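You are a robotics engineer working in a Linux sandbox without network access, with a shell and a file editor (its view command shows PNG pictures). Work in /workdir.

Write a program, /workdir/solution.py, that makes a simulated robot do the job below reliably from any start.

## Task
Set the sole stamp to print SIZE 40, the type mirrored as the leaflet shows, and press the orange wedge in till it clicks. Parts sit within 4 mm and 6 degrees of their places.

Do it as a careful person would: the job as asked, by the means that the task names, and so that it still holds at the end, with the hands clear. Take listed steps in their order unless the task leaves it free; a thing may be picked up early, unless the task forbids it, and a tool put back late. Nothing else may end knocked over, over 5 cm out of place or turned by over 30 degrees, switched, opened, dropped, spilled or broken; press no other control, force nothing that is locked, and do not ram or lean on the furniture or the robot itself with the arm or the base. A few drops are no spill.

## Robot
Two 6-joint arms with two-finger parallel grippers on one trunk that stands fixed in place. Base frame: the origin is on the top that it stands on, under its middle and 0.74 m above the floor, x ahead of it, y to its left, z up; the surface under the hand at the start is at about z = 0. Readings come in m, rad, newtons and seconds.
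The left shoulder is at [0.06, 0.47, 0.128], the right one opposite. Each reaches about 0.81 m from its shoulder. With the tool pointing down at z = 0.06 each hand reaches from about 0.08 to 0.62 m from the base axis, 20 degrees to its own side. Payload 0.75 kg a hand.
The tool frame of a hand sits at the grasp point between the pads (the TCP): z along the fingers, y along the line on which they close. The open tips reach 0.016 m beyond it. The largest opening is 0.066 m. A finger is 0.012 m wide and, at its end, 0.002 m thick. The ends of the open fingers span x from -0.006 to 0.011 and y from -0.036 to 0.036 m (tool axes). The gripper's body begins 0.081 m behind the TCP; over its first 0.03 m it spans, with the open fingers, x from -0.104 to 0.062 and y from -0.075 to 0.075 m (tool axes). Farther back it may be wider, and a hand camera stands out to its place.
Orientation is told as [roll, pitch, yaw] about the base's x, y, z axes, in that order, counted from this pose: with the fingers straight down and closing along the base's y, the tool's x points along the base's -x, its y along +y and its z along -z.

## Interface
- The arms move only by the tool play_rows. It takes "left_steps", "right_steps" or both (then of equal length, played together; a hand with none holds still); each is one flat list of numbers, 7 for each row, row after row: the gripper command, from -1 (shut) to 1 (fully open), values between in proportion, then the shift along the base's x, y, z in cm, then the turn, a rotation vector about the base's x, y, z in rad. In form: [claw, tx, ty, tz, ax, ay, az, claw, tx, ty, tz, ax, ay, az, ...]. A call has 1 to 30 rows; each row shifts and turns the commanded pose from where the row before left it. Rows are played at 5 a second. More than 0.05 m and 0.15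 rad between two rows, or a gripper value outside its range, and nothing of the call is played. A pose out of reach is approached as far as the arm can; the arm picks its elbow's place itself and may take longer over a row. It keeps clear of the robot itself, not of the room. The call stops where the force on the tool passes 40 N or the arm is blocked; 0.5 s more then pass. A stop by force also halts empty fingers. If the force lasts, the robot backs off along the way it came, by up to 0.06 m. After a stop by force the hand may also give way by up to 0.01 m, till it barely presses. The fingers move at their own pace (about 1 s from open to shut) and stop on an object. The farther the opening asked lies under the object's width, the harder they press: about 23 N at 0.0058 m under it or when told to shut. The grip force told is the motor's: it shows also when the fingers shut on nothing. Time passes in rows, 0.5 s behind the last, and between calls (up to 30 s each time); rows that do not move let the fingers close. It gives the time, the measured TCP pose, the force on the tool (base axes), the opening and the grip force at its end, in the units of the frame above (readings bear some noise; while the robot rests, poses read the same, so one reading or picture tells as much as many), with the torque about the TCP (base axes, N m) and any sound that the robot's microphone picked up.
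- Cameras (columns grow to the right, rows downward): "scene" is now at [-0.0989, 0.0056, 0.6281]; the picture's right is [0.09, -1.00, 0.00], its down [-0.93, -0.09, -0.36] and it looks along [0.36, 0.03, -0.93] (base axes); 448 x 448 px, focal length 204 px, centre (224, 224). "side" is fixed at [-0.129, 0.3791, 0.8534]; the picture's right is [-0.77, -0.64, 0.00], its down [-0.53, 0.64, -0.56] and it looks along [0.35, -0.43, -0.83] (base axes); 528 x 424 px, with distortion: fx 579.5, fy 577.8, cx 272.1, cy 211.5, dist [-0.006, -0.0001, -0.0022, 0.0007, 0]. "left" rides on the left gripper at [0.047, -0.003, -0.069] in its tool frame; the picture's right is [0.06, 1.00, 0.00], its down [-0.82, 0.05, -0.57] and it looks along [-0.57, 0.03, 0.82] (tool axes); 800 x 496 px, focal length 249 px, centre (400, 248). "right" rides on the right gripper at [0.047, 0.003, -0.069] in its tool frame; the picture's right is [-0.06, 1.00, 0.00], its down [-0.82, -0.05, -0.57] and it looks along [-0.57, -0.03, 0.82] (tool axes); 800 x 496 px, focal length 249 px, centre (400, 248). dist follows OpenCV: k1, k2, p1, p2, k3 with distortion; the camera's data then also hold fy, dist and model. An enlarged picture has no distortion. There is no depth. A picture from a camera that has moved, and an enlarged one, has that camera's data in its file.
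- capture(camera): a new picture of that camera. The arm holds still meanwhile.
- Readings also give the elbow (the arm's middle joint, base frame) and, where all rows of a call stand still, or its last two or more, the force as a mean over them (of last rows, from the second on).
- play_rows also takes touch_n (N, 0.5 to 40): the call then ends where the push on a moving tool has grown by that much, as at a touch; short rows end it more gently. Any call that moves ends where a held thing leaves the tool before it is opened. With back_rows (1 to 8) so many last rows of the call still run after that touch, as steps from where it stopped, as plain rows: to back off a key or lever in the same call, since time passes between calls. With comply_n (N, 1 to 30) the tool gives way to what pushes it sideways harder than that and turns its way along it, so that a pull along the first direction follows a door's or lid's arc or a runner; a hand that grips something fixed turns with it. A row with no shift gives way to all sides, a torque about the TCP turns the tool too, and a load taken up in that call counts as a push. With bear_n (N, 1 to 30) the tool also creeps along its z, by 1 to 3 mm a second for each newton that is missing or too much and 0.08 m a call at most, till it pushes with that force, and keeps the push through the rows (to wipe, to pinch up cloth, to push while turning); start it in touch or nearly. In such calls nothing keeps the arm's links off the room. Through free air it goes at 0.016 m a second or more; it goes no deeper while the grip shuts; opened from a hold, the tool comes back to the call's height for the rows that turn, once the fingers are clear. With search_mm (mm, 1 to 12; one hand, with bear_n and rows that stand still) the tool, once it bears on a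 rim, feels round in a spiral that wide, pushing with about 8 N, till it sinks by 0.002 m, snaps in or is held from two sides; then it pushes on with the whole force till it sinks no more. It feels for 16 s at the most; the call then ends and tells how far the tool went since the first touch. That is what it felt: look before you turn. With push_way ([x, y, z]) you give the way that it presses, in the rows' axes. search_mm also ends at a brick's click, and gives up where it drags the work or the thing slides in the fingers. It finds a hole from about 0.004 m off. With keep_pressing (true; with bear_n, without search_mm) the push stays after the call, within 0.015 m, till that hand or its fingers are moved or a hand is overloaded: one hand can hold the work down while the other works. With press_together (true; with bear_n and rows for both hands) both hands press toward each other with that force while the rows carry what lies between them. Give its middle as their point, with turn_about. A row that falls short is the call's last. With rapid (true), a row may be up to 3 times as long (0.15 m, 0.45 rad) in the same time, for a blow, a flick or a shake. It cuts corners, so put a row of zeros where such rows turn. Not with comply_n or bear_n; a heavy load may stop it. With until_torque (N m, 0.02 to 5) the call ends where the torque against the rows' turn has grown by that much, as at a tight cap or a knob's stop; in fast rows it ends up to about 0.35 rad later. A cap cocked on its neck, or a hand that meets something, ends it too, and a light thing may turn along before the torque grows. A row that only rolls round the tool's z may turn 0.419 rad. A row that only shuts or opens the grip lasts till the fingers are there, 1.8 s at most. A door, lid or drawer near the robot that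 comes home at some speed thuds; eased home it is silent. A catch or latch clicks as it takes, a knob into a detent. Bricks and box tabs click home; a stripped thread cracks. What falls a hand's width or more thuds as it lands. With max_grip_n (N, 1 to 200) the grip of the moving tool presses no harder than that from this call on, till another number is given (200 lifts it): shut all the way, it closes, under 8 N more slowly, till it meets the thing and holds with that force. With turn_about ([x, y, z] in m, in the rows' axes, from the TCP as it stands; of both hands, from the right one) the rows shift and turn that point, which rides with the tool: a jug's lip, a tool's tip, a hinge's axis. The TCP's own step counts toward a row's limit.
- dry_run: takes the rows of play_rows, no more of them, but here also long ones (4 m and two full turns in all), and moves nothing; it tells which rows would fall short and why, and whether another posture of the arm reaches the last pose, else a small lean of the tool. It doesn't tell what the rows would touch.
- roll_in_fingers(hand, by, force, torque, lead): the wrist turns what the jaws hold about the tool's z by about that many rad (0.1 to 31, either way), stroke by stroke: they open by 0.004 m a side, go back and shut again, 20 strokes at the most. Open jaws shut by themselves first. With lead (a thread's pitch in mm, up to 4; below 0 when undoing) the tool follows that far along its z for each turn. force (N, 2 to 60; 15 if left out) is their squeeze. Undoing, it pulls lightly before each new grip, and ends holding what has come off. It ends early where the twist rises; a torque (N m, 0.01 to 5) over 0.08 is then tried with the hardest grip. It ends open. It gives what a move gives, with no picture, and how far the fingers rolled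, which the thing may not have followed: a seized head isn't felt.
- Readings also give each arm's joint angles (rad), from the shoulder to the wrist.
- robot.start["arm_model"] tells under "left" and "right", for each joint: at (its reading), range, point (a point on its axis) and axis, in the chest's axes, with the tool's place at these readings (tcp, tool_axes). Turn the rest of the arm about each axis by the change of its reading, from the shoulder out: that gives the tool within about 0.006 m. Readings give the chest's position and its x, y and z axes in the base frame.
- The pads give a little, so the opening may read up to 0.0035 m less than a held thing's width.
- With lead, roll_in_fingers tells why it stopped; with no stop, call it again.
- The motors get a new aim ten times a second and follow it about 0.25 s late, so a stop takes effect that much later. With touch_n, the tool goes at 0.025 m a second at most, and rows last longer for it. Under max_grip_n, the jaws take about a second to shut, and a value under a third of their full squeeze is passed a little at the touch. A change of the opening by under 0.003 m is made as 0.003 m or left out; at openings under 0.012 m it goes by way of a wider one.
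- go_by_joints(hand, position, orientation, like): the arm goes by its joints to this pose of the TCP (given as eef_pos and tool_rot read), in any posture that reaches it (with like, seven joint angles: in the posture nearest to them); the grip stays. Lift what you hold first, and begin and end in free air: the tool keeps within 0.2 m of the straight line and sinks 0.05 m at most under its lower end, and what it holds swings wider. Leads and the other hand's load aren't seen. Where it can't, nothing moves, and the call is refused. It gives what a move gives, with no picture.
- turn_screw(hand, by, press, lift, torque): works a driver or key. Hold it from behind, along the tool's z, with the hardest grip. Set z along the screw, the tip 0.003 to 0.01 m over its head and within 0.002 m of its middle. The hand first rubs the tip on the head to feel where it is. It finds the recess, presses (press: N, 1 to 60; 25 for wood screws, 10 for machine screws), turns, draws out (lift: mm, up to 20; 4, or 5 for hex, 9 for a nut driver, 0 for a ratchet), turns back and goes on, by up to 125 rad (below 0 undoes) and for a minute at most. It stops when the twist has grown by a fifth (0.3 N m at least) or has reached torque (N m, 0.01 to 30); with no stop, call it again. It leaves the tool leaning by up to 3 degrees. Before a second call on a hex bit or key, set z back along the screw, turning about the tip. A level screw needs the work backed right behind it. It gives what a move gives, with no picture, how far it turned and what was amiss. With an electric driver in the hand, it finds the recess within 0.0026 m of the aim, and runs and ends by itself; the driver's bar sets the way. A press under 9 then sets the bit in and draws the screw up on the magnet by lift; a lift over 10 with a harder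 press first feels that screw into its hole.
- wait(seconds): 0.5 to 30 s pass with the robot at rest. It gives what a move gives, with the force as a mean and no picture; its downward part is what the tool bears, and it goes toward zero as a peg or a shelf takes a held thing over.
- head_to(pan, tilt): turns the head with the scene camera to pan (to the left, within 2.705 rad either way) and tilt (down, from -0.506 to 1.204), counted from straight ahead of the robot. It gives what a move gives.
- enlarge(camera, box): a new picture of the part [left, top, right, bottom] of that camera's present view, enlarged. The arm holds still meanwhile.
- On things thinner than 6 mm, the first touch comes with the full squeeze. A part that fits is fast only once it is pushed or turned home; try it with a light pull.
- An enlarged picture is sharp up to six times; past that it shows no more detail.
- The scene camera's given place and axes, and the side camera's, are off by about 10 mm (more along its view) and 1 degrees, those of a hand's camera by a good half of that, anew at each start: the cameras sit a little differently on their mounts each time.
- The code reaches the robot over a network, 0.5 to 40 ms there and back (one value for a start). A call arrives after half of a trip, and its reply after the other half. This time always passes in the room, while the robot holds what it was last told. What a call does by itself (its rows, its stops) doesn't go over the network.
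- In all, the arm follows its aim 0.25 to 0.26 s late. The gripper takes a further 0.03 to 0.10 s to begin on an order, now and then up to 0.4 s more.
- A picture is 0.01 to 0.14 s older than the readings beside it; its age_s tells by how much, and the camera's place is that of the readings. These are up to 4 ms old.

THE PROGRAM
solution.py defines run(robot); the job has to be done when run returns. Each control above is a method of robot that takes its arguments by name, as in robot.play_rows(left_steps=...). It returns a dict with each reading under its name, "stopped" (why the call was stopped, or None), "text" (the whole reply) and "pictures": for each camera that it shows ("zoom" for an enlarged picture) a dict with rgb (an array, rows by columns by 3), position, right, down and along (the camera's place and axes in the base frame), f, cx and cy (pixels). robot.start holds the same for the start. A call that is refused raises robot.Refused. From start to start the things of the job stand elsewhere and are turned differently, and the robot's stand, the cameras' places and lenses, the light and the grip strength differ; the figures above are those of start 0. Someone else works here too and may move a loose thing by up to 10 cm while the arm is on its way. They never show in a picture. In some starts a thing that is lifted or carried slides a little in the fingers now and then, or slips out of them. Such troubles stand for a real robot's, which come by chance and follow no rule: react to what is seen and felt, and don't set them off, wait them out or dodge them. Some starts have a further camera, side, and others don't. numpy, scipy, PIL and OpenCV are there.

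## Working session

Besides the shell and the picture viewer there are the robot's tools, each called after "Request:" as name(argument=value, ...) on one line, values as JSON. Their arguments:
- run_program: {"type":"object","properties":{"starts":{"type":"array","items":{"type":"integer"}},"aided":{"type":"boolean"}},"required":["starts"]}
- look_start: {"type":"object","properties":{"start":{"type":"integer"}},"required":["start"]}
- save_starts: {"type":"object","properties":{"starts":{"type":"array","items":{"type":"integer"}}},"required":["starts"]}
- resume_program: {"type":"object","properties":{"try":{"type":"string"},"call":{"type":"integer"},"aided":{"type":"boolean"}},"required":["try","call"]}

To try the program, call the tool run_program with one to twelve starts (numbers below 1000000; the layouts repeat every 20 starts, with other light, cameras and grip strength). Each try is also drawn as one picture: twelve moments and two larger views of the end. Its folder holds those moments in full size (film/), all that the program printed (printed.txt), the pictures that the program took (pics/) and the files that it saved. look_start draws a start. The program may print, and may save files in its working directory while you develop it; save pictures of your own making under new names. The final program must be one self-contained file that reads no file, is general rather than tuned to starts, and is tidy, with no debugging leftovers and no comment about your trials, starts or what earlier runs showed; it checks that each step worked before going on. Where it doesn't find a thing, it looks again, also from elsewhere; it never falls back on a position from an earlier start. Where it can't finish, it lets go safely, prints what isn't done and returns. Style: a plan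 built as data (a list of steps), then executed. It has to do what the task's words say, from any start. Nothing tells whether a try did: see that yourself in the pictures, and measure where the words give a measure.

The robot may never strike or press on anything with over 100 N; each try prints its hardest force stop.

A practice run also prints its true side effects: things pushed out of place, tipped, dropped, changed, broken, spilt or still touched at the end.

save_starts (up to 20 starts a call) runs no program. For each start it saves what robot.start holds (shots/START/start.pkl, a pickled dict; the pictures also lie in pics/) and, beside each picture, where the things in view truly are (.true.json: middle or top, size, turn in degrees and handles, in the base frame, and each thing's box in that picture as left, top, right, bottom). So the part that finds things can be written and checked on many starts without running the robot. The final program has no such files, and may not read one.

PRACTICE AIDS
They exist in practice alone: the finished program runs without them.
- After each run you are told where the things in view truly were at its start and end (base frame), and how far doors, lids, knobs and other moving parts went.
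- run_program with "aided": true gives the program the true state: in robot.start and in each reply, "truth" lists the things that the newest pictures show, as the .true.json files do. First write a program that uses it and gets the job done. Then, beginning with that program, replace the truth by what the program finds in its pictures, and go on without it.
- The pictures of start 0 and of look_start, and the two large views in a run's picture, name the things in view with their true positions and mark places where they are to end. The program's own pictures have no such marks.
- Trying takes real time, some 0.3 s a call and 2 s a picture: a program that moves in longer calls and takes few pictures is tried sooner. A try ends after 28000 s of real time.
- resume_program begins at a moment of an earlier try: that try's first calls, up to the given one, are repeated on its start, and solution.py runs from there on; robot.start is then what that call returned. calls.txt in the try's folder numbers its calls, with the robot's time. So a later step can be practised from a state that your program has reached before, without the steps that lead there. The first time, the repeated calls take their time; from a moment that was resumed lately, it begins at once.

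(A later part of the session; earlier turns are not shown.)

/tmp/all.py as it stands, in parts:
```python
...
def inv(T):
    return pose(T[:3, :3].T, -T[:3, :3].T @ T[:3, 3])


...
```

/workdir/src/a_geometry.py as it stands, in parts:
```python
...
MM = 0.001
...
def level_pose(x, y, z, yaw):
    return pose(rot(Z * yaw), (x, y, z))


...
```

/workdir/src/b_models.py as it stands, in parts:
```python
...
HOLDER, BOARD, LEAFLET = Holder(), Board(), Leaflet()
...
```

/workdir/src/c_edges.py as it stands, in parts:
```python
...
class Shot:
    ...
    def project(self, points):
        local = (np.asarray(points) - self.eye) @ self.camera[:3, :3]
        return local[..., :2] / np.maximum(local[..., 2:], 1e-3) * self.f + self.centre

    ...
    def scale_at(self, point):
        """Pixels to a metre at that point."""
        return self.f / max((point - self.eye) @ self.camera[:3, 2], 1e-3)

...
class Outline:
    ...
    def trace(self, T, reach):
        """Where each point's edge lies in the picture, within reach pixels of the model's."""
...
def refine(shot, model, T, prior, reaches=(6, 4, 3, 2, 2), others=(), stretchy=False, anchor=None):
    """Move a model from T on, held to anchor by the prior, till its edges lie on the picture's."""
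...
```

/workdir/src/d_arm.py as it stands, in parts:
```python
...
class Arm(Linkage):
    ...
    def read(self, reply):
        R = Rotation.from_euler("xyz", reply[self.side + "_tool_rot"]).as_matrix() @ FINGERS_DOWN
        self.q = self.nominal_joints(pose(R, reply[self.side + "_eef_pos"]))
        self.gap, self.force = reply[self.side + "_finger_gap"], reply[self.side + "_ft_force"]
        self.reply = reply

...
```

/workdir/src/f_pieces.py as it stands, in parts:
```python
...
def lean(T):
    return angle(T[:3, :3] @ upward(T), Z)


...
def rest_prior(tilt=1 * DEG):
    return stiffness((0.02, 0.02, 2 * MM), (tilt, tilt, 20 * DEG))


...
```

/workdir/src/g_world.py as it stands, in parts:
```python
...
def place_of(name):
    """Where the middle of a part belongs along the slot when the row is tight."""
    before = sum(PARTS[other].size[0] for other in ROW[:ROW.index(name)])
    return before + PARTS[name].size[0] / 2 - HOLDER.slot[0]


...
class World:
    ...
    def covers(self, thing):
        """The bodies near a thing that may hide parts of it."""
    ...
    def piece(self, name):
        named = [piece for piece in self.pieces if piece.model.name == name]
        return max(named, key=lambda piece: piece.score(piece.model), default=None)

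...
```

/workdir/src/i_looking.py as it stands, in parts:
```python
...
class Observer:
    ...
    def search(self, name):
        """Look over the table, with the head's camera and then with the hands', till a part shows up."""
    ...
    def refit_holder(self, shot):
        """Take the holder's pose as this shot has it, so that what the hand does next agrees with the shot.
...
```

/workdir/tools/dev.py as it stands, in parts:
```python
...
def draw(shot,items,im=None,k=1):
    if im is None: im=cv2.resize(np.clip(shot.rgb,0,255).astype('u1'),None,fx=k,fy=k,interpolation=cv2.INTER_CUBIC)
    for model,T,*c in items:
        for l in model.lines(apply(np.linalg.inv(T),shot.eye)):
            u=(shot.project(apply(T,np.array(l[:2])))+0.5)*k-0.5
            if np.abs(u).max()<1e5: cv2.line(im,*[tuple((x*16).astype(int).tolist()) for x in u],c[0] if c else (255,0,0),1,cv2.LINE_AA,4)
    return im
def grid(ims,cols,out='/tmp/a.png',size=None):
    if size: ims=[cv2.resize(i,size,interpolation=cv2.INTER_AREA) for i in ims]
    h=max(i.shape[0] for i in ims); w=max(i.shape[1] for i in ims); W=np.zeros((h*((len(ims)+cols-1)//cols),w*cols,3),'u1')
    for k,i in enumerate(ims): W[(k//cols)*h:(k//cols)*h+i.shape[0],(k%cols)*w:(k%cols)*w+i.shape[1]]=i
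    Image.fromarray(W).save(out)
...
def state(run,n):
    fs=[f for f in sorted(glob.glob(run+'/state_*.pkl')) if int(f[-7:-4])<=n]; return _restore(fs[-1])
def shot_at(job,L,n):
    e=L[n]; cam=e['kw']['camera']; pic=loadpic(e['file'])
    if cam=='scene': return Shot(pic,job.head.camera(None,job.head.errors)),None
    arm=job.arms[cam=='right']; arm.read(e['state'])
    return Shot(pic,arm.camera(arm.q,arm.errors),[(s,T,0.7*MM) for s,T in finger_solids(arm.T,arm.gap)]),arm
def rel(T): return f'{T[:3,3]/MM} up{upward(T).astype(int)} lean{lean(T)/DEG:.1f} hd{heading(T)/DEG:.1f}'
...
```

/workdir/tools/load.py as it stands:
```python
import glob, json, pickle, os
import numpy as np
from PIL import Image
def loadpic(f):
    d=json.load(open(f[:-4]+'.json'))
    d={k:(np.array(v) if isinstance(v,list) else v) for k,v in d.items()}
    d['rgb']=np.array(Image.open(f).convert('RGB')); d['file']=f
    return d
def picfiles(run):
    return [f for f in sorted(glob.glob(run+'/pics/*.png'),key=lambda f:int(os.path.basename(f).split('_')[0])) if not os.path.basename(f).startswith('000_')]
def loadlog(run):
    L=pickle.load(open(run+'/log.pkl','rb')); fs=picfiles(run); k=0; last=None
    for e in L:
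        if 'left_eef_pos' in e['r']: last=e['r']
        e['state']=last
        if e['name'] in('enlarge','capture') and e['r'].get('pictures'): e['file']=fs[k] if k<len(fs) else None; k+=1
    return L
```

Request:
run_program(starts=[112,113,114,115,116,117,118,119,120,121,122,123])

```text
start 112: the program ran to its end; ended at 880 s after 360 calls; force stops 0; side effects: none; picture: runs/037_start112/film.png
truly, at the start (base frame, m): type holder middle [0.147, -0.002, 0.014], turned 104.0 degrees; letter z type middle [0.189, -0.327, 0.009], turned 54.0 degrees; letter s type middle [0.251, -0.308, 0.021], turned 150.0 degrees; letter e type middle [0.194, -0.137, 0.021], turned 42.0 degrees; letter i type middle [0.09, -0.101, 0.006], turned -54.0 degrees; figure four type middle [0.193, 0.361, 0.013], turned 88.0 degrees; figure nought type middle [0.07, 0.16, 0.008], turned 115.0 degrees; type spacer middle [0.195, 0.334, 0.005], turned 169.0 degrees; lock wedge middle [0.265, 0.117, 0.012], turned -90.0 degrees; stamp leaflet middle [0.414, 0.0, 0.133], turned -95.0 degrees; figure seven type middle [0.227, 0.22, 0.021], turned -90.0 degrees; letter r type middle [0.227, -0.22, 0.021], turned -90.0 degrees; figure board middle [0.185, 0.22, 0.004], turned -90.0 degrees; letter l type middle [0.155, -0.22, 0.021], turned -90.0 degrees; letter board middle [0.185, -0.22, 0.004], turned -90.0 degrees; figure three type middle [0.155, 0.274, 0.021], turned -90.0 degrees
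truly, at the end (base frame, m): type holder middle [0.147, -0.002, 0.014], turned 104.0 degrees; letter z type middle [0.159, 0.008, 0.029], turned 105.0 degrees; letter s type middle [0.153, 0.036, 0.029], turned 105.0 degrees; letter e type middle [0.163, -0.007, 0.029], turned 105.0 degrees; letter i type middle [0.156, 0.022, 0.029], turned -75.0 degrees; figure four type middle [0.17, -0.033, 0.029], turned 105.0 degrees; figure nought type middle [0.175, -0.049, 0.029], turned 104.0 degrees; type spacer middle [0.166, -0.019, 0.028], turned 105.0 degrees; lock wedge middle [0.148, 0.053, 0.033], turned -76.0 degrees; figure three type middle [0.155, 0.274, 0.021], turned -90.0 degrees; letter r type middle [0.227, -0.22, 0.021], turned -90.0 degrees; figure seven type middle [0.227, 0.22, 0.021], turned -90.0 degrees; letter l type middle [0.155, -0.22, 0.021], turned -90.0 degrees; figure board middle [0.185, 0.22, 0.004], turned -90.0 degrees; letter board middle [0.185, -0.22, 0.004], turned -90.0 degrees; folded blue t-shirt middle [0.154, 0.788, 0.037], turned -89.0 degrees
Trouble: the right arm stopped: stopped in row 6 (right hand): the held thing left the tool; the commanded pose is now the measured one
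Done: the type is set and the wedge has clicked in.
cpu 125

start 113: the program ran to its end; ended at 818 s after 342 calls; force stops 0; side effects: none; picture: runs/037_start113/film.png
truly, at the start (base frame, m): type holder middle [0.296, 0.066, 0.014], turned 27.0 degrees; letter z type middle [0.325, -0.256, 0.021], turned 94.0 degrees; letter s type middle [0.301, -0.055, 0.008], turned -79.0 degrees; letter e type middle [0.227, -0.06, 0.007], turned -58.0 degrees; letter i type middle [0.382, -0.217, 0.013], turned 173.0 degrees; figure four type middle [0.221, 0.3, 0.021], turned -178.0 degrees; figure nought type middle [0.225, 0.181, 0.021], turned 38.0 degrees; type spacer middle [0.228, 0.394, 0.005], turned 79.0 degrees; lock wedge middle [0.31, 0.187, 0.016], turned -145.0 degrees; stamp leaflet middle [0.523, 0.162, 0.133], turned -92.0 degrees; figure seven type middle [0.327, 0.27, 0.021], turned -90.0 degrees; letter r type middle [0.327, -0.17, 0.021], turned -90.0 degrees; figure board middle [0.285, 0.27, 0.004], turned -90.0 degrees; letter l type middle [0.255, -0.17, 0.021], turned -90.0 degrees; letter board middle [0.285, -0.17, 0.004], turned -90.0 degrees; figure three type middle [0.255, 0.324, 0.021], turned -90.0 degrees
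truly, at the end (base frame, m): type holder middle [0.296, 0.066, 0.014], turned 27.0 degrees; letter z type middle [0.308, 0.055, 0.029], turned 27.0 degrees; letter s type middle [0.334, 0.068, 0.029], turned 27.0 degrees; letter e type middle [0.294, 0.048, 0.029], turned 27.0 degrees; letter i type middle [0.321, 0.061, 0.029], turned 27.0 degrees; figure four type middle [0.27, 0.036, 0.029], turned 26.0 degrees; figure nought type middle [0.255, 0.028, 0.029], turned 26.0 degrees; type spacer middle [0.284, 0.042, 0.028], turned 27.0 degrees; lock wedge middle [0.349, 0.075, 0.033], turned -154.0 degrees; figure three type middle [0.256, 0.324, 0.021], turned -90.0 degrees; figure seven type middle [0.328, 0.27, 0.021], turned -90.0 degrees; figure board middle [0.286, 0.27, 0.004], turned -90.0 degrees; letter l type middle [0.255, -0.17, 0.021], turned -90.0 degrees; letter r type middle [0.327, -0.17, 0.021], turned -90.0 degrees; letter board middle [0.285, -0.17, 0.004], turned -90.0 degrees; stamp leaflet middle [0.523, 0.162, 0.133], turned -92.0 degrees
Done: the type is set and the wedge has clicked in.
cpu 115

start 114: the program ran to its end; ended at 810 s after 331 calls; force stops 0; side effects: none; picture: runs/037_start114/film.png
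truly, at the start (base frame, m): type holder middle [0.369, 0.01, 0.014], turned -97.0 degrees; letter z type middle [0.266, -0.243, 0.021], turned -30.0 degrees; letter s type middle [0.409, -0.162, 0.021], turned 77.0 degrees; letter e type middle [0.38, -0.105, 0.007], turned -119.0 degrees; letter i type middle [0.262, -0.171, 0.021], turned 105.0 degrees; figure four type middle [0.324, 0.337, 0.011], turned -179.0 degrees; figure nought type middle [0.414, 0.289, 0.021], turned -47.0 degrees; type spacer middle [0.294, 0.325, 0.005], turned 95.0 degrees; lock wedge middle [0.326, 0.138, 0.016], turned -72.0 degrees; figure seven type middle [0.377, 0.22, 0.021], turned -90.0 degrees; figure board middle [0.335, 0.22, 0.004], turned -90.0 degrees; figure three type middle [0.305, 0.274, 0.021], turned -90.0 degrees; letter l type middle [0.305, -0.22, 0.021], turned -90.0 degrees; letter r type middle [0.377, -0.22, 0.021], turned -90.0 degrees; letter board middle [0.335, -0.22, 0.004], turned -90.0 degrees; stamp leaflet middle [0.597, 0.032, 0.133], turned -82.0 degrees
truly, at the end (base frame, m): type holder middle [0.369, 0.01, 0.014], turned -97.0 degrees; letter z type middle [0.354, 0.006, 0.029], turned 83.0 degrees; letter s type middle [0.35, -0.022, 0.029], turned -97.0 degrees; letter e type middle [0.355, 0.021, 0.029], turned -97.0 degrees; letter i type middle [0.352, -0.008, 0.029], turned -97.0 degrees; figure four type middle [0.358, 0.048, 0.029], turned -97.0 degrees; figure nought type middle [0.361, 0.065, 0.029], turned 83.0 degrees; type spacer middle [0.357, 0.033, 0.028], turned -97.0 degrees; lock wedge middle [0.348, -0.04, 0.033], turned 83.0 degrees; figure three type middle [0.305, 0.274, 0.021], turned -90.0 degrees; letter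 l type middle [0.305, -0.22, 0.021], turned -90.0 degrees; letter board middle [0.335, -0.22, 0.004], turned -90.0 degrees; figure board middle [0.335, 0.22, 0.004], turned -90.0 degrees; letter r type middle [0.377, -0.22, 0.021], turned -90.0 degrees; figure seven type middle [0.377, 0.22, 0.021], turned -90.0 degrees; folded blue t-shirt middle [0.304, 0.788, 0.037], turned -89.0 degrees
Done: the type is set and the wedge has clicked in.
cpu 96

start 115: the program ran to its end; ended at 641 s after 274 calls; force stops 0; side effects: none; picture: runs/037_start115/film.png
truly, at the start (base frame, m): type holder middle [0.288, 0.064, 0.014], turned 83.0 degrees; letter z type middle [0.239, -0.288, 0.009], turned -138.0 degrees; letter s type middle [0.165, -0.119, 0.008], turned 53.0 degrees; letter e type middle [0.368, -0.181, 0.021], turned -9.0 degrees; letter i type middle [0.202, -0.217, 0.021], turned -65.0 degrees; figure four type middle [0.272, 0.4, 0.013], turned -65.0 degrees; figure nought type middle [0.234, 0.246, 0.021], turned 31.0 degrees; type spacer middle [0.314, 0.377, 0.012], turned -85.0 degrees; lock wedge middle [0.356, 0.318, 0.016], turned -162.0 degrees; letter r type middle [0.327, -0.17, 0.021], turned -90.0 degrees; letter l type middle [0.255, -0.17, 0.021], turned -90.0 degrees; letter board middle [0.285, -0.17, 0.004], turned -90.0 degrees; figure seven type middle [0.327, 0.27, 0.021], turned -90.0 degrees; stamp leaflet middle [0.551, -0.012, 0.133], turned -88.0 degrees; figure board middle [0.285, 0.27, 0.004], turned -90.0 degrees; figure three type middle [0.255, 0.324, 0.021], turned -90.0 degrees
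truly, at the end (base frame, m): type holder middle [0.288, 0.064, 0.014], turned 83.0 degrees; letter z type middle [0.304, 0.068, 0.029], turned 83.0 degrees; letter s type middle [0.307, 0.096, 0.029], turned 83.0 degrees; letter e type middle [0.302, 0.053, 0.029], turned 83.0 degrees; letter i type middle [0.306, 0.082, 0.029], turned -97.0 degrees; figure four type middle [0.299, 0.027, 0.029], turned 83.0 degrees; figure nought type middle [0.297, 0.01, 0.029], turned 83.0 degrees; type spacer middle [0.3, 0.041, 0.028], turned -97.0 degrees; lock wedge middle [0.309, 0.114, 0.033], turned -97.0 degrees; figure three type middle [0.255, 0.324, 0.021], turned -90.0 degrees; figure seven type middle [0.327, 0.27, 0.021], turned -90.0 degrees; figure board middle [0.285, 0.27, 0.004], turned -90.0 degrees; letter l type middle [0.255, -0.17, 0.021], turned -90.0 degrees; letter r type middle [0.327, -0.17, 0.021], turned -90.0 degrees; letter board middle [0.285, -0.17, 0.004], turned -90.0 degrees
Done: the type is set and the wedge has clicked in.
cpu 87

start 116: the program ran to its end; ended at 638 s after 262 calls; force stops 0; side effects: none; picture: runs/037_start116/film.png
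truly, at the start (base frame, m): type holder middle [0.179, 0.055, 0.014], turned -162.0 degrees; letter z type middle [0.222, -0.085, 0.021], turned -9.0 degrees; letter s type middle [0.194, -0.217, 0.021], turned -18.0 degrees; letter e type middle [0.112, -0.063, 0.007], turned 75.0 degrees; letter i type middle [0.24, -0.211, 0.021], turned 73.0 degrees; figure four type middle [0.218, 0.385, 0.013], turned -176.0 degrees; figure nought type middle [0.13, 0.248, 0.021], turned -15.0 degrees; type spacer middle [0.102, 0.326, 0.02], turned -112.0 degrees; lock wedge middle [0.285, 0.174, 0.011], turned -6.0 degrees; letter r type middle [0.227, -0.17, 0.021], turned -90.0 degrees; stamp leaflet middle [0.453, 0.116, 0.133], turned -87.0 degrees; letter board middle [0.185, -0.17, 0.004], turned -90.0 degrees; letter l type middle [0.155, -0.17, 0.021], turned -90.0 degrees; figure seven type middle [0.227, 0.27, 0.021], turned -90.0 degrees; figure board middle [0.185, 0.27, 0.004], turned -90.0 degrees; figure three type middle [0.155, 0.324, 0.021], turned -90.0 degrees
truly, at the end (base frame, m): type holder middle [0.179, 0.055, 0.014], turned -162.0 degrees; letter z type middle [0.169, 0.068, 0.029], turned 18.0 degrees; letter s type middle [0.142, 0.059, 0.029], turned -160.0 degrees; letter e type middle [0.183, 0.073, 0.029], turned -162.0 degrees; letter i type middle [0.155, 0.063, 0.029], turned -162.0 degrees; figure four type middle [0.209, 0.08, 0.029], turned -162.0 degrees; figure nought type middle [0.225, 0.086, 0.029], turned -162.0 degrees; type spacer middle [0.195, 0.076, 0.028], turned -162.0 degrees; lock wedge middle [0.125, 0.053, 0.033], turned 19.0 degrees; figure three type middle [0.155, 0.324, 0.021], turned -90.0 degrees;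 figure seven type middle [0.227, 0.27, 0.021], turned -90.0 degrees; figure board middle [0.185, 0.27, 0.004], turned -90.0 degrees; letter r type middle [0.227, -0.171, 0.021], turned -90.0 degrees; letter l type middle [0.155, -0.171, 0.021], turned -90.0 degrees; letter board middle [0.185, -0.171, 0.004], turned -90.0 degrees; stamp leaflet middle [0.453, 0.116, 0.133], turned -87.0 degrees
Done: the type is set and the wedge has clicked in.
cpu 97

start 117: the program ran to its end; ended at 2103 s after 700 calls; force stops 0; side effects: none; picture: runs/037_start117/film.png
truly, at the start (base frame, m): type holder middle [0.378, -0.008, 0.014], turned -107.0 degrees; letter z type middle [0.346, -0.267, 0.021], turned -79.0 degrees; letter s type middle [0.265, -0.111, 0.008], turned -26.0 degrees; letter e type middle [0.377, -0.166, 0.021], turned -90.0 degrees; letter i type middle [0.438, -0.202, 0.006], turned 77.0 degrees; figure four type middle [0.362, 0.345, 0.013], turned 121.0 degrees; figure nought type middle [0.337, 0.162, 0.021], turned -81.0 degrees; type spacer middle [0.351, 0.299, 0.02], turned 155.0 degrees; lock wedge middle [0.42, 0.3, 0.016], turned 1.0 degrees; figure seven type middle [0.377, 0.22, 0.021], turned -90.0 degrees; letter l type middle [0.305, -0.22, 0.021], turned -90.0 degrees; letter r type middle [0.377, -0.22, 0.021], turned -90.0 degrees; figure board middle [0.335, 0.22, 0.004], turned -90.0 degrees; letter board middle [0.335, -0.22, 0.004], turned -90.0 degrees; figure three type middle [0.305, 0.274, 0.021], turned -90.0 degrees; stamp leaflet middle [0.596, -0.031, 0.133], turned -86.0 degrees
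truly, at the end (base frame, m): type holder middle [0.378, -0.008, 0.014], turned -107.0 degrees; letter z type middle [0.346, -0.267, 0.021], turned -79.0 degrees; letter s type middle [0.265, -0.111, 0.008], turned -26.0 degrees; letter e type middle [0.367, 0.005, 0.029], turned -107.0 degrees; letter i type middle [0.438, -0.202, 0.006], turned 77.0 degrees; figure four type middle [0.374, 0.031, 0.029], turned -107.0 degrees; figure nought type middle [0.379, 0.047, 0.029], turned 73.0 degrees; type spacer middle [0.37, 0.017, 0.028], turned 73.0 degrees; lock wedge middle [0.42, 0.3, 0.016], turned 1.0 degrees; figure three type middle [0.305, 0.274, 0.021], turned -90.0 degrees; figure board middle [0.335, 0.22, 0.004], turned -90.0 degrees; figure seven type middle [0.377, 0.22, 0.021], turned -90.0 degrees; letter l type middle [0.305, -0.22, 0.021], turned -90.0 degrees; letter board middle [0.335, -0.22, 0.004], turned -90.0 degrees; letter r type middle [0.377, -0.22, 0.021], turned -90.0 degrees
Trouble: no way to grip the spacer
Trouble: the spacer is nowhere to be seen
Trouble: the spacer is nowhere to be seen
Trouble: the spacer is nowhere to be seen
Trouble: the spacer is nowhere to be seen
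Trouble: the spacer is nowhere to be seen
 ~~~~~~~~~~^^^^^^^^^^^^^^^^^^^^^^^^^^^^^^^^^^^^^^^^^^^^^^^^^^^^^^^^^^^^^^^^^^^^^^^^^^^^^^^^^^^^^^
  File "solution.py", line 816, in follow
    self.play([self.frames(aim)[1] for aim in aims])
    ~~~~~~~~~^^^^^^^^^^^^^^^^^^^^^^^^^^^^^^^^^^^^^^^
  File "solution.py", line 2408, in g
    r=f(self,*a,**k)
  File "solution.py", line 769, in play
    self.read(self.robot.play_rows(**{self.side + "_steps": [float(v) for v in rows]}))
              ~~~~~~~~~~~~~~~~~~~~^^^^^^^^^^^^^^^^^^^^^^^^^^^^^^^^^^^^^^^^^^^^^^^^^^^^
  File "solution.py", line 2383, in call
    if len(s.log)>_CAP[0]: raise RuntimeError('call cap')
                           ^^^^^^^^^^^^^^^^^^^^^^^^^^^^^^
RuntimeError: call cap

cpu 224

start 118: the program ran to its end; ended at 753 s after 332 calls; force stops 0; side effects: none; picture: runs/037_start118/film.png
truly, at the start (base frame, m): type holder middle [0.34, 0.078, 0.014], turned -18.0 degrees; letter z type middle [0.274, -0.252, 0.021], turned 121.0 degrees; letter s type middle [0.367, -0.243, 0.021], turned -46.0 degrees; letter e type middle [0.438, -0.196, 0.007], turned 77.0 degrees; letter i type middle [0.442, -0.103, 0.011], turned 87.0 degrees; figure four type middle [0.341, 0.381, 0.013], turned -93.0 degrees; figure nought type middle [0.36, 0.217, 0.021], turned 28.0 degrees; type spacer middle [0.256, 0.312, 0.02], turned -126.0 degrees; lock wedge middle [0.237, 0.211, 0.012], turned -180.0 degrees; letter l type middle [0.305, -0.17, 0.021], turned -90.0 degrees; letter r type middle [0.377, -0.17, 0.021], turned -90.0 degrees; letter board middle [0.335, -0.17, 0.004], turned -90.0 degrees; figure seven type middle [0.377, 0.27, 0.021], turned -90.0 degrees; figure board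 middle [0.335, 0.27, 0.004], turned -90.0 degrees; figure three type middle [0.305, 0.324, 0.021], turned -90.0 degrees; stamp leaflet middle [0.568, 0.058, 0.133], turned -94.0 degrees
truly, at the end (base frame, m): type holder middle [0.34, 0.078, 0.014], turned -18.0 degrees; letter z type middle [0.341, 0.062, 0.029], turned -18.0 degrees; letter s type middle [0.368, 0.053, 0.029], turned -19.0 degrees; letter e type middle [0.327, 0.066, 0.029], turned -18.0 degrees; letter i type middle [0.355, 0.057, 0.029], turned -18.0 degrees; figure four type middle [0.302, 0.075, 0.029], turned -18.0 degrees; figure nought type middle [0.285, 0.08, 0.029], turned -18.0 degrees; type spacer middle [0.315, 0.07, 0.028], turned 162.0 degrees; lock wedge middle [0.385, 0.047, 0.033], turned 162.0 degrees; figure three type middle [0.305, 0.324, 0.021], turned -90.0 degrees; figure board middle [0.335, 0.27, 0.004], turned -90.0 degrees; figure seven type middle [0.377, 0.27, 0.021], turned -90.0 degrees; letter l type middle [0.305, -0.17, 0.021], turned -90.0 degrees; letter board middle [0.335, -0.17, 0.004], turned -90.0 degrees; letter r type middle [0.377, -0.17, 0.021], turned -90.0 degrees
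Trouble: the 0 is not where it was
Done: the type is set and the wedge has clicked in.
cpu 99

start 119: the program ran to its end; ended at 614 s after 275 calls; force stops 0; side effects: none; picture: runs/037_start119/film.png
truly, at the start (base frame, m): type holder middle [0.306, 0.044, 0.014], turned 137.0 degrees; letter z type middle [0.211, -0.202, 0.021], turned -170.0 degrees; letter s type middle [0.263, -0.212, 0.021], turned -77.0 degrees; letter e type middle [0.369, -0.187, 0.021], turned -127.0 degrees; letter i type middle [0.325, -0.131, 0.021], turned 29.0 degrees; figure four type middle [0.313, 0.321, 0.021], turned 155.0 degrees; figure nought type middle [0.369, 0.261, 0.021], turned 122.0 degrees; type spacer middle [0.203, 0.273, 0.02], turned -28.0 degrees; lock wedge middle [0.293, 0.209, 0.016], turned -67.0 degrees; letter l type middle [0.255, -0.17, 0.021], turned -90.0 degrees; letter r type middle [0.327, -0.17, 0.021], turned -90.0 degrees; figure seven type middle [0.327, 0.27, 0.021], turned -90.0 degrees; letter board middle [0.285, -0.17, 0.004], turned -90.0 degrees; figure board middle [0.285, 0.27, 0.004], turned -90.0 degrees; figure three type middle [0.255, 0.324, 0.021], turned -90.0 degrees; stamp leaflet middle [0.559, 0.085, 0.133], turned -93.0 degrees
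truly, at the end (base frame, m): type holder middle [0.306, 0.044, 0.014], turned 137.0 degrees; letter z type middle [0.312, 0.059, 0.029], turned -43.0 degrees; letter s type middle [0.291, 0.079, 0.029], turned -42.0 degrees; letter e type middle [0.324, 0.048, 0.029], turned 137.0 degrees; letter i type middle [0.302, 0.068, 0.029], turned 137.0 degrees; figure four type middle [0.343, 0.03, 0.029], turned 137.0 degrees; figure nought type middle [0.355, 0.019, 0.029], turned 137.0 degrees; type spacer middle [0.333, 0.04, 0.028], turned -43.0 degrees; lock wedge middle [0.279, 0.09, 0.033], turned -43.0 degrees; figure three type middle [0.255, 0.324, 0.021], turned -90.0 degrees; figure seven type middle [0.327, 0.27, 0.021], turned -90.0 degrees; figure board middle [0.285, 0.27, 0.004], turned -90.0 degrees; letter l type middle [0.255, -0.17, 0.021], turned -90.0 degrees; letter r type middle [0.327, -0.17, 0.021], turned -90.0 degrees; letter board middle [0.285, -0.17, 0.004], turned -90.0 degrees
Done: the type is set and the wedge has clicked in.
cpu 85

start 120: the program ran to its end; ended at 720 s after 284 calls; force stops 0; side effects: none; picture: runs/037_start120/film.png
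truly, at the start (base frame, m): type holder middle [0.247, 0.021, 0.014], turned -174.0 degrees; letter z type middle [0.318, -0.286, 0.021], turned -66.0 degrees; letter s type middle [0.232, -0.171, 0.021], turned -139.0 degrees; letter e type middle [0.269, -0.257, 0.021], turned -38.0 degrees; letter i type middle [0.273, -0.114, 0.006], turned -82.0 degrees; figure four type middle [0.272, 0.352, 0.013], turned -26.0 degrees; figure nought type middle [0.317, 0.337, 0.008], turned 158.0 degrees; type spacer middle [0.238, 0.239, 0.02], turned -95.0 degrees; lock wedge middle [0.313, 0.164, 0.016], turned -11.0 degrees; stamp leaflet middle [0.499, 0.051, 0.133], turned -81.0 degrees; letter r type middle [0.277, -0.22, 0.021], turned -90.0 degrees; figure seven type middle [0.277, 0.22, 0.021], turned -90.0 degrees; letter board middle [0.235, -0.22, 0.004], turned -90.0 degrees; letter l type middle [0.205, -0.22, 0.021], turned -90.0 degrees; figure three type middle [0.205, 0.274, 0.021], turned -90.0 degrees; figure board middle [0.235, 0.22, 0.004], turned -90.0 degrees
truly, at the end (base frame, m): type holder middle [0.247, 0.021, 0.014], turned -174.0 degrees; letter z type middle [0.24, 0.035, 0.029], turned -174.0 degrees; letter s type middle [0.212, 0.032, 0.029], turned 7.0 degrees; letter e type middle [0.255, 0.036, 0.029], turned -174.0 degrees; letter i type middle [0.226, 0.034, 0.029], turned 6.0 degrees; figure four type middle [0.282, 0.039, 0.029], turned -174.0 degrees; figure nought type middle [0.299, 0.04, 0.029], turned -174.0 degrees; type spacer middle [0.267, 0.038, 0.028], turned 6.0 degrees; lock wedge middle [0.194, 0.03, 0.033], turned 6.0 degrees; figure three type middle [0.205, 0.274, 0.021], turned -90.0 degrees; letter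 l type middle [0.205, -0.22, 0.021], turned -90.0 degrees; figure seven type middle [0.277, 0.22, 0.021], turned -90.0 degrees; letter r type middle [0.277, -0.22, 0.021], turned -90.0 degrees; figure board middle [0.235, 0.22, 0.004], turned -90.0 degrees; letter board middle [0.235, -0.22, 0.004], turned -90.0 degrees; folded blue t-shirt middle [0.204, 0.788, 0.037], turned -89.0 degrees
Trouble: the right arm stopped: stopped in row 7 (right hand): the held thing left the tool; the commanded pose is now the measured one
Done: the type is set and the wedge has clicked in.
cpu 109

start 121: the program ran to its end; ended at 768 s after 310 calls; force stops 0; side effects: none; picture: runs/037_start121/film.png
truly, at the start (base frame, m): type holder middle [0.268, 0.001, 0.014], turned -96.0 degrees; letter z type middle [0.2, -0.1, 0.011], turned 171.0 degrees; letter s type middle [0.16, -0.26, 0.021], turned 177.0 degrees; letter e type middle [0.219, -0.179, 0.021], turned 87.0 degrees; letter i type middle [0.325, -0.342, 0.011], turned 10.0 degrees; figure four type middle [0.198, 0.337, 0.013], turned 10.0 degrees; figure nought type middle [0.302, 0.168, 0.021], turned -45.0 degrees; type spacer middle [0.245, 0.288, 0.02], turned -89.0 degrees; lock wedge middle [0.142, 0.226, 0.014], turned -180.0 degrees; letter r type middle [0.277, -0.22, 0.021], turned -90.0 degrees; stamp leaflet middle [0.471, -0.076, 0.133], turned -89.0 degrees; letter board middle [0.235, -0.22, 0.004], turned -90.0 degrees; letter l type middle [0.205, -0.22, 0.021], turned -90.0 degrees; figure seven type middle [0.277, 0.22, 0.021], turned -90.0 degrees; figure board middle [0.235, 0.22, 0.004], turned -90.0 degrees; figure three type middle [0.205, 0.274, 0.021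], turned -90.0 degrees
truly, at the end (base frame, m): type holder middle [0.268, 0.001, 0.014], turned -96.0 degrees; letter z type middle [0.252, -0.003, 0.029], turned -96.0 degrees; letter s type middle [0.249, -0.031, 0.029], turned -96.0 degrees; letter e type middle [0.254, 0.012, 0.029], turned -96.0 degrees; letter i type middle [0.25, -0.017, 0.029], turned -96.0 degrees; figure four type middle [0.257, 0.038, 0.029], turned -96.0 degrees; figure nought type middle [0.259, 0.055, 0.029], turned 84.0 degrees; type spacer middle [0.255, 0.024, 0.028], turned -96.0 degrees; lock wedge middle [0.247, -0.049, 0.033], turned -96.0 degrees; figure three type middle [0.205, 0.274, 0.021], turned -90.0 degrees; letter l type middle [0.205, -0.22, 0.021], turned -90.0 degrees; letter r type middle [0.277, -0.22, 0.021], turned -90.0 degrees; figure seven type middle [0.277, 0.22, 0.021], turned -90.0 degrees; figure board middle [0.235, 0.22, 0.004], turned -90.0 degrees; letter board middle [0.235, -0.22, 0.004], turned -90.0 degrees; folded blue t-shirt middle [0.205, 0.788, 0.037], turned -89.0 degrees
Trouble: the 0 is not where it was
Done: the type is set and the wedge has clicked in.
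cpu 106

start 122: the program ran to its end; ended at 566 s after 236 calls; force stops 0; side effects: none; picture: runs/037_start122/film.png
truly, at the start (base frame, m): type holder middle [0.184, 0.0, 0.014], turned 90.0 degrees; letter z type middle [0.134, -0.285, 0.009], turned -68.0 degrees; letter s type middle [0.169, -0.227, 0.021], turned 0.0 degrees; letter e type middle [0.228, -0.278, 0.021], turned -115.0 degrees; letter i type middle [0.225, -0.149, 0.021], turned -71.0 degrees; figure four type middle [0.247, 0.309, 0.021], turned -116.0 degrees; figure nought type middle [0.298, 0.251, 0.021], turned 38.0 degrees; type spacer middle [0.16, 0.263, 0.02], turned 131.0 degrees; lock wedge middle [0.173, 0.131, 0.016], turned -94.0 degrees; stamp leaflet middle [0.465, 0.101, 0.133], turned -87.0 degrees; letter r type middle [0.277, -0.22, 0.021], turned -90.0 degrees; figure seven type middle [0.277, 0.22, 0.021], turned -90.0 degrees; letter l type middle [0.205, -0.22, 0.021], turned -90.0 degrees; letter board middle [0.235, -0.22, 0.004], turned -90.0 degrees; figure board middle [0.235, 0.22, 0.004], turned -90.0 degrees; figure three type middle [0.205, 0.274, 0.021], turned -90.0 degrees
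truly, at the end (base frame, m): type holder middle [0.184, 0.0, 0.014], turned 90.0 degrees; letter z type middle [0.199, 0.006, 0.029], turned -90.0 degrees; letter s type middle [0.199, 0.033, 0.029], turned -90.0 degrees; letter e type middle [0.199, -0.01, 0.029], turned 90.0 degrees; letter i type middle [0.199, 0.02, 0.029], turned -90.0 degrees; figure four type middle [0.199, -0.036, 0.029], turned 90.0 degrees; figure nought type middle [0.199, -0.053, 0.029], turned 90.0 degrees; type spacer middle [0.199, -0.022, 0.028], turned 90.0 degrees; lock wedge middle [0.199, 0.052, 0.033], turned -90.0 degrees; figure three type middle [0.205, 0.274, 0.021], turned -90.0 degrees; letter l type middle [0.205, -0.22, 0.021], turned -90.0 degrees; figure seven type middle [0.277, 0.22, 0.021], turned -90.0 degrees; letter r type middle [0.277, -0.22, 0.021], turned -90.0 degrees; figure board middle [0.235, 0.22, 0.004], turned -90.0 degrees; letter board middle [0.235, -0.22, 0.004], turned -90.0 degrees; folded blue t-shirt middle [0.205, 0.788, 0.037], turned -89.0 degrees
Done: the type is set and the wedge has clicked in.
cpu 87

start 123: the program ran to its end; ended at 914 s after 371 calls; force stops 0; side effects: none; picture: runs/037_start123/film.png
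truly, at the start (base frame, m): type holder middle [0.194, 0.082, 0.014], turned 177.0 degrees; letter z type middle [0.165, -0.181, 0.021], turned -159.0 degrees; letter s type middle [0.344, -0.13, 0.008], turned -35.0 degrees; letter e type middle [0.177, -0.108, 0.021], turned -110.0 degrees; letter i type middle [0.161, -0.225, 0.021], turned 131.0 degrees; figure four type middle [0.191, 0.406, 0.013], turned -178.0 degrees; figure nought type middle [0.34, 0.212, 0.008], turned -52.0 degrees; type spacer middle [0.234, 0.275, 0.02], turned 178.0 degrees; lock wedge middle [0.314, 0.356, 0.011], turned 7.0 degrees; stamp leaflet middle [0.484, 0.133, 0.133], turned -91.0 degrees; letter r type middle [0.277, -0.17, 0.021], turned -90.0 degrees; letter board middle [0.235, -0.17, 0.004], turned -90.0 degrees; letter l type middle [0.205, -0.17, 0.021], turned -90.0 degrees; figure seven type middle [0.267, 0.273, 0.021], turned -83.0 degrees; figure board middle [0.225, 0.268, 0.004], turned -83.0 degrees; figure three type middle [0.189, 0.318, 0.021], turned -83.0 degrees
truly, at the end (base frame, m): type holder middle [0.194, 0.082, 0.014], turned 177.0 degrees; letter z type middle [0.189, 0.096, 0.029], turned -3.0 degrees; letter s type middle [0.161, 0.098, 0.029], turned -3.0 degrees; letter e type middle [0.204, 0.096, 0.029], turned 177.0 degrees; letter i type middle [0.175, 0.098, 0.029], turned 177.0 degrees; figure four type middle [0.231, 0.094, 0.029], turned 177.0 degrees; figure nought type middle [0.248, 0.094, 0.029], turned -3.0 degrees; type spacer middle [0.216, 0.096, 0.028], turned 177.0 degrees; lock wedge middle [0.143, 0.099, 0.033], turned -3.0 degrees; figure three type middle [0.189, 0.318, 0.021], turned -83.0 degrees; figure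 seven type middle [0.266, 0.273, 0.021], turned -83.0 degrees; figure board middle [0.225, 0.268, 0.004], turned -83.0 degrees; letter l type middle [0.205, -0.17, 0.021], turned -90.0 degrees; letter r type middle [0.277, -0.17, 0.021], turned -90.0 degrees; letter board middle [0.235, -0.17, 0.004], turned -90.0 degrees; stamp leaflet middle [0.484, 0.133, 0.133], turned -91.0 degrees
Trouble: the left arm stopped: stopped in row 8 (left hand): the held thing left the tool; the commanded pose is now the measured one
Trouble: the left arm stopped: stopped in row 9 (left hand): the held thing left the tool; the commanded pose is now the measured one
Trouble: the right arm stopped: stopped in row 11 (right hand): the held thing left the tool; the commanded pose is now the measured one
Done: the type is set and the wedge has clicked in.
cpu 148
```

```bash
cd /workdir && grep -v "sight\|settled\|holder moved" runs/037_start117/trace.txt | cut -c1-210 | sed -n 14,130p
```

```text
[42]   survey wedge [418.4 303.   16. ] up[1 0 0] lean0.0 hd-173.7 wedge:x+1=0.96 wedge:x-1=0.66 wedge:z+1=0.51 True 
[42]   survey spacer [348.4 301.4  19.5] up[0 0 1] lean0.0 hd155.2 spacer:z+1=0.94 spacer:y+1=0.90 spacer:z-1=0.80 False 
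[42] PLAN 0 left slot pitch 0 tip [0. 0. 3.] open 36 cost 0.0
[44] examined 0 [335.7 163.3  21. ] up[0 0 1] lean0.0 hd98.9 0:z+1=0.75 S:z+1=-0.04 0:z-1=-0.11 moved [ -0.2  -0.6   0.    0.   -0.  -13. ]  
[46]   contact glide miss [ 0.4 -1.6  1.5 -6.3 -0.3 -0.4] F [ 0.9 -1.4  3.1]
[48]   gap 21.1 asked 0 force 33.2
[52]   load [ 0.1 -0.1 -0.2  5.1 -5.3 -2.8] gap 21.1  score 0.71
[54]   load [ 0.  -0.1 -0.   4.5 -0.   2.4] gap 21.1  score 0.73
[58]   contact glide miss [ 0.2 -0.5  1.8 -3.1 -6.4 -2.1] F [ 0.8 -1.3  2.8]
[60]   contact glide miss [-0.6 -2.3 -1.1 -4.2 -6.1 -3.9] F [  8.1 -13.8  -2.1]
[61]   contact glide miss [ 0.4  0.4  1.6  0.6 -0.2  2.9] F [-6.8  9.1 -0.7]
[62]   gap 32.0 asked 32 force 0.0
[64]   kept 0 moved [ 0.6 -0.3  1.2 22.7 -1.9 -2.8]  inholder [1.  0.7 2.2] up[0 0 1] lean1.3 hd-0.2
[64] PLAN 4 left slot pitch 0 tip [0. 0. 3.] open 36 cost 0.0
[68] examined 4 [358.7 346.8  13. ] up[0 0 1] lean0.0 hd121.4 4:z+1=0.87 4:z+1=-0.02 4:z-1=-0.03 moved [-0.  -0.8 -0.   0.  -0.  -6.7]  
[68]   kept spacer moved [ 0.  -0.8 -0.  -0.   0.  18.5]  
[71]   contact glide miss [-0.1 -0.5 -1.4  2.   2.5  0.1] F [ 0.5 -0.3  3.8]
[72]   gap 21.2 asked 0 force 32.6
[77]   load [ 0.1 -0.1 -0.5 -0.8 12.   2.5] gap 21.2  score 0.82
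[79]   load [ 0.   0.  -0.1  1.7 -3.3  0.2] gap 21.2  score 0.79
[80]   contact glide miss [-0.5 -0.  -0.8  4.   0.7  3.9] F [-0.1  1.4  1.6]
[81]   contact glide miss [-1.3 -2.5 -1.3  4.  -6.6  0.3] F [  8.1 -14.3  -1.4]
[82]   contact glide miss [-0.   0.1  0.5  1.7 -2.9 -2.8] F [-8.3 11.  -1.4]
[83]   gap 32.2 asked 32 force 0.0
[85]   kept 4 moved [ 0.2 -0.3  0.1  4.8  5.9 -4.6]  inholder [1.9 0.2 1.1] up[0 0 1] lean0.4 hd-0.3
[85]   kept 0 moved [ -0.2   0.2  -1.  -17.9   7.9   1.4]  inholder [0.9 0.4 1.2] up[0 0 1] lean0.4 hd-0.1
[85] inspect spacer
[87] examined spacer [348.7 301.   19.5] up[0 0 1] lean0.0 hd155.9 spacer:z+1=0.91 spacer:y-1=0.64 spacer:z-1=0.56 moved [ 0.3  0.3 -0.   0.  -0.  -6.3]  
[87]   kept 3 moved [-0.  -0.2  0.   0.  -0.  -1.3]  
[87] PLAN spacer left slot pitch 0 tip [-4.   0.   3.5] open 36 cost 0.8
[89] examined spacer [348.3 301.1  19.5] up[0 0 1] lean0.0 hd155.9 spacer:z+1=0.87 spacer:y-1=0.49 spacer:y+1=0.44 moved [-0.4  0.1  0.   0.   0.   1.3]  
[89]   kept 3 moved [ 0.   0.2 -0.  -0.   0.   4.8]  
[91]   contact glide miss [ 0.3  0.2 -0.7  1.5 -1.5  0.4] F [1.3 0.2 2.7]
[92]   gap 20.9 asked 0 force 33.8
[95]   load [-0.5  0.1  0.3 -5.4  4.8 -5.4] gap 20.9  score 0.87
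[97]   load [ 0.3 -0.2 -0.6 -1.4 -8.2  5.4] gap 20.9  score 0.86
[98]   contact glide miss [-0.1  0.8 -1.6  1.7  2.6  0.9] F [-1.6  5.4  2.8]
[100]   contact glide miss [-1.1 -2.1 -1.3 -6.2 -2.5 -1.6] F [  8.6 -16.3   0.1]
[101]   contact glide miss [ 0.2 -1.2  0.7 -4.   1.   3.1] F [ 1.1 -0.6  4.1]
[102]   gap 31.7 asked 32 force 0.1
[104]   kept spacer moved [ 0.2 -0.8  0.1  5.5  6.4  5.5]  inholder [ 3.2  0.4 -0.4] up[0 0 1] lean0.5 hd-179.7
[104]   kept 4 moved [0.4 1.3 0.  0.7 0.4 2.4]  inholder [0.5 0.2 1.1] up[0 0 1] lean0.5 hd-0.1
[104]   kept 0 moved [-0.1  0.5  0.   0.7  0.4  3.4]  inholder [0.4 0.2 1.2] up[0 0 1] lean0.5 hd0.1
[104] PLAN E right slot pitch 0 tip [1. 0. 3.] open 36 cost 0.2
[108] examined E [ 379.7 -163.3   21. ] up[0 0 1] lean0.0 hd-89.6 E:z+1=0.89 L:z+1=0.28 E:z+1=0.18 moved [0.1 0.8 0.  0.  0.  2.3]  
[108]   kept R moved [ 0.1  0.3 -0.   0.   0.   9.5]  
[110]   contact glide miss [ 0.2 -0.2 -0.1  2.6 -3.5 11. ] F [0.4 0.4 2.4]
[111]   gap 21.1 asked 0 force 32.8
[114]   load [-0.5  0.  -0.9 -1.8 17.   4.2] gap 21.1  score 0.75
[116]   load [-0.  -0.1  0.1  3.2  0.9 -0.3] gap 21.1  score 0.74
[119]   contact glide miss [ 0.4  1.  -0.8 -0.   0.1  0.6] F [1.1 1.1 1.5]
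[120]   contact glide miss [ 0.  -2.5 -0.4 -7.1  4.1 -2.5] F [-11.  -17.9  -0.7]
[121]   contact glide miss [ 0.7  0.7  0.1 -4.7  1.4 -1.1] F [ 8.  13.5  2. ]
[122]   gap 32.0 asked 32 force 0.1
[124]   kept E moved [ 0.4 -0.1 -0.  -0.7  1.6 -2.8]  inholder [0.5 0.4 1. ] up[0 0 1] lean0.1 hd-0.2
[124]   kept 4 moved [ 0.1  0.5 -0.2 -6.2 -4.7 -1.4]  inholder [-0.   0.2  1. ] up[0 0 1] lean0.1 hd-0.2
[124]   kept 0 moved [ 0.3  0.5 -0.2 -6.3 -4.7 -3.9]  inholder [-0.1  0.4  0.9] up[0 0 1] lean0.1 hd-0.1
[124]   kept spacer moved [  1.7   3.2   5.8  -6.3  -4.7 -11.1]  inholder [-0.4  1.2  5.4] up[0 0 1] lean0.1 hd179.7
[124] TROUBLE no way to grip the spacer
[124] LETGO None
[128]   gone spacer
[131]   fallen (array([-0.7, -9.4,  8. ]), array([ 7.3, -1.6,  8. ]))
[133]   fallen None
[137] SEARCH spacer
[228] TROUBLE the spacer is nowhere to be seen
[228] LETGO None
[234]   fallen (array([-0.9, -9. ,  8. ]), array([7.9, 1.5, 8. ]))
[236]   fallen None
[240] SEARCH spacer
[331] TROUBLE the spacer is nowhere to be seen
[331] LETGO None
[337]   fallen (array([-0.9, -9.7,  8. ]), array([8.8, 4.5, 8. ]))
[339]   fallen None
[343] SEARCH spacer
[434] TROUBLE the spacer is nowhere to be seen
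[434] LETGO None
[440]   fallen (array([-1.1, -9.1,  8. ]), array([ 8.6, -0.3,  8. ]))
[442]   fallen None
[446] SEARCH spacer
[537] TROUBLE the spacer is nowhere to be seen
[537] LETGO None
[543]   fallen None
[547] SEARCH spacer
[638] TROUBLE the spacer is nowhere to be seen
[638] LETGO None
[644]   fallen (array([-1.1, -9.4,  8. ]), array([9.1, 3.4, 8. ]))
[646]   fallen None
[650] SEARCH spacer
```

View /workdir/runs/037_start117/film.png

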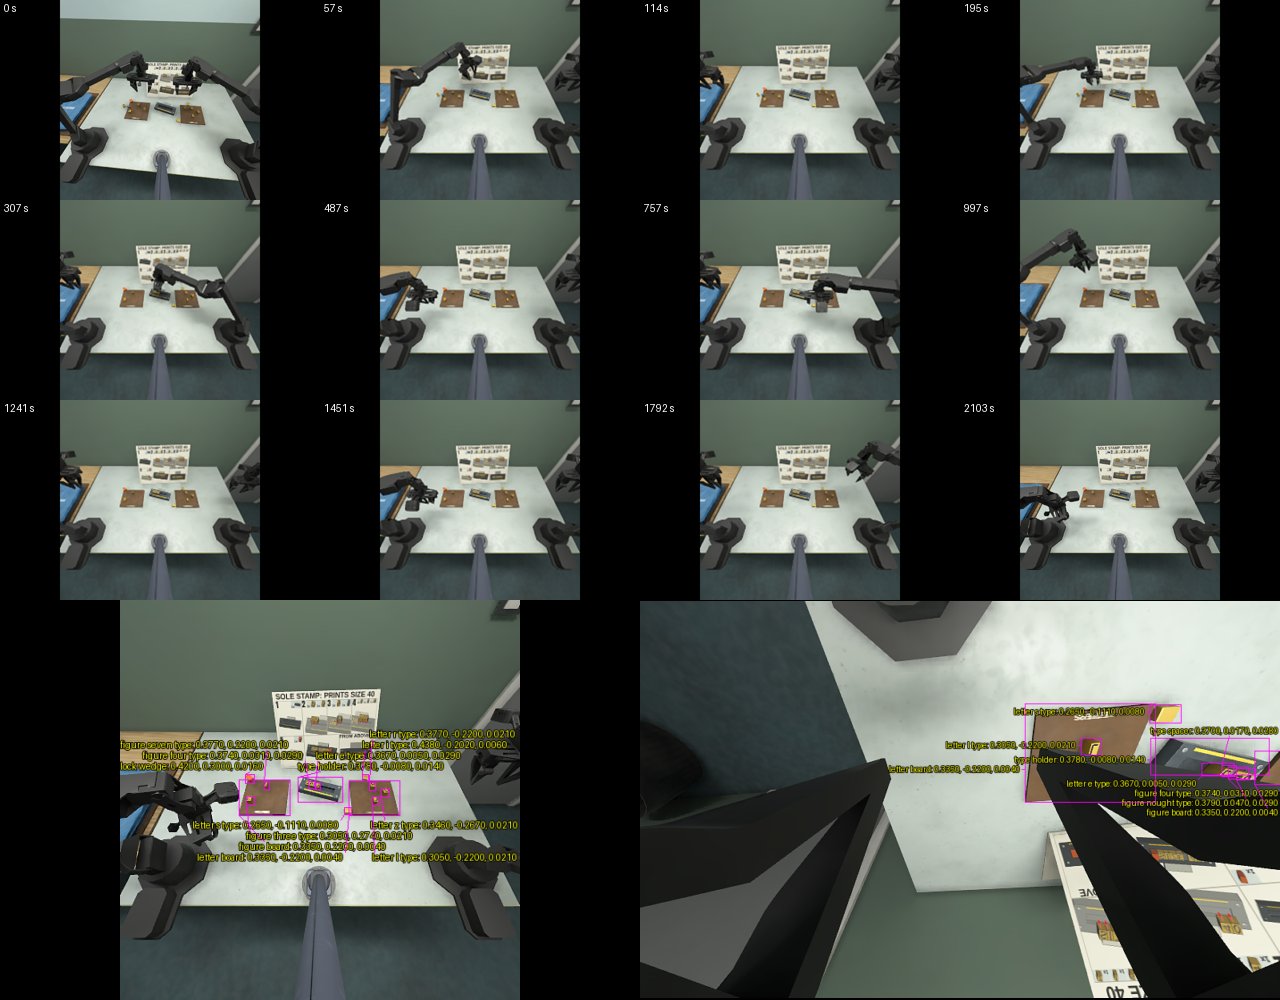

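```bash
cd /workdir && python3 - <<'E'
import glob,re,numpy as np,collections
D=collections.defaultdict(list); B=collections.Counter()
for f in sorted(glob.glob('runs/03[37]_*/trace.txt')):
    for l in open(f):
        m=re.search(r'\[(\d+)\]\s+(kept|BELIED) (\S+) moved \[(.*?)\]\s+inholder \[(.*?)\] up.*lean([\d.]+) hd(\S+)',l)
        if m:
            if m[2]=='BELIED': B[m[3]]+=1; print(f[5:17],l.strip()[:150]); continue
            v=np.array(m[5].split(),float); mv=np.array(m[4].split(),float)
            D[m[3]].append(np.r_[v,float(m[6]),(float(m[7])+90)%180-90])
            if abs(v[1])>1.8 or abs(v[2])>2.7 and m[3]!='wedge' or float(m[6])>3: print(f[5:17],l.strip()[:150])
np.set_printoptions(precision=1,suppress=True)
for k,v in D.items(): v=np.array(v); print(k,len(v),B[k],'min',v.min(0),'max',v.max(0),'mean',v.mean(0))
E
```

```text
037_start115 [159]   BELIED spacer moved [0. 0. 0. 0. 0. 0.]  inholder [ 0.2  0.3 -0.4] up[0 0 1] lean0.5 hd0.1
037_start117 [124]   kept spacer moved [  1.7   3.2   5.8  -6.3  -4.7 -11.1]  inholder [-0.4  1.2  5.4] up[0 0 1] lean0.1 hd179.7
0 157 0 min [-2.  -1.1  0.4  0.  -0.4] max [2.8 0.8 2.2 1.3 1.3] mean [ 0.3 -0.   1.   0.4  0.1]
4 159 0 min [-0.9 -1.   0.5  0.  -0.7] max [2.6 0.4 1.5 1.1 2.4] mean [ 0.4 -0.1  1.   0.4  0. ]
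spacer 156 1 min [-2.1 -1.  -0.7  0.  -1. ] max [4.8 1.2 5.4 1.  1. ] mean [ 0.4 -0.  -0.4  0.4  0. ]
E 137 0 min [-0.4 -0.7  0.9  0.  -0.8] max [3.3 1.  1.2 1.1 0.6] mean [0.4 0.1 1.  0.4 0.1]
Z 154 0 min [-0.3 -0.7  0.9  0.  -1.1] max [2.2 1.  1.1 1.1 0.6] mean [0.3 0.1 1.  0.4 0.1]
I 132 0 min [-0.1 -0.7  0.7  0.  -0.4] max [3.2 0.9 1.3 1.1 1.3] mean [ 0.4 -0.1  1.   0.4  0.2]
S 110 0 min [ 0.1 -0.9  0.4  0.  -3.1] max [3.3 0.6 1.5 1.1 1.4] mean [ 0.9 -0.   1.1  0.4 -0.4]
wedge 66 0 min [-0.2 -0.7  4.7  0.  -0.7] max [4.5 0.4 5.7 1.1 0.9] mean [ 2.8 -0.1  5.2  0.5 -0. ]
```

```bash
cd /workdir && cat > /tmp/t.py <<'E'
exec(open('/workdir/tools/dev.py').read())
run='runs/037_start117'; L=loadlog(run)
ims=[]
for n in (124,131,133):
    job=state(run,124); w=job.world
    shot,arm=shot_at(job,L,n); job.refit_holder(shot)
    sp=w.piece('spacer'); part=sp.model
    T=w.holder.T@level_pose(place_of('spacer'),0,part.size[2]/2-HOLDER.slot[2],0)
    others=w.covers(sp)
    step=2.5*MM*shot.scale_at(T[:3,3])
    fit=refine(shot,part,T,rest_prior(),(step,step,.6*step,3,2),others)
    print(n,'support %.2f seen %.2f'%(fit.support,fit.seen),rel(inv(T)@fit.T))
    im=draw(shot,[(part,T,(0,255,0)),(part,fit.T)]); c=shot.project(T[:3,3]).astype(int)
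    raw=draw(shot,[])
    for i in (raw,im): ims.append(cv2.resize(i[max(c[1]-90,0):c[1]+90,max(c[0]-110,0):c[0]+110],None,fx=2,fy=2,interpolation=cv2.INTER_CUBIC))
grid(ims[0::2]+ims[1::2],3)
E
python3 /tmp/t.py
```

```text
124 support 0.98 seen 0.43 [ 0.03  0.49 -0.41] up[0 0 1] lean0.1 hd-0.2
131 support 0.99 seen 0.25 [-0.58  0.27 -1.4 ] up[0 0 1] lean0.0 hd-0.1
133 support 0.99 seen 0.19 [-0.39  0.28 -1.05] up[0 0 1] lean0.0 hd0.2
```

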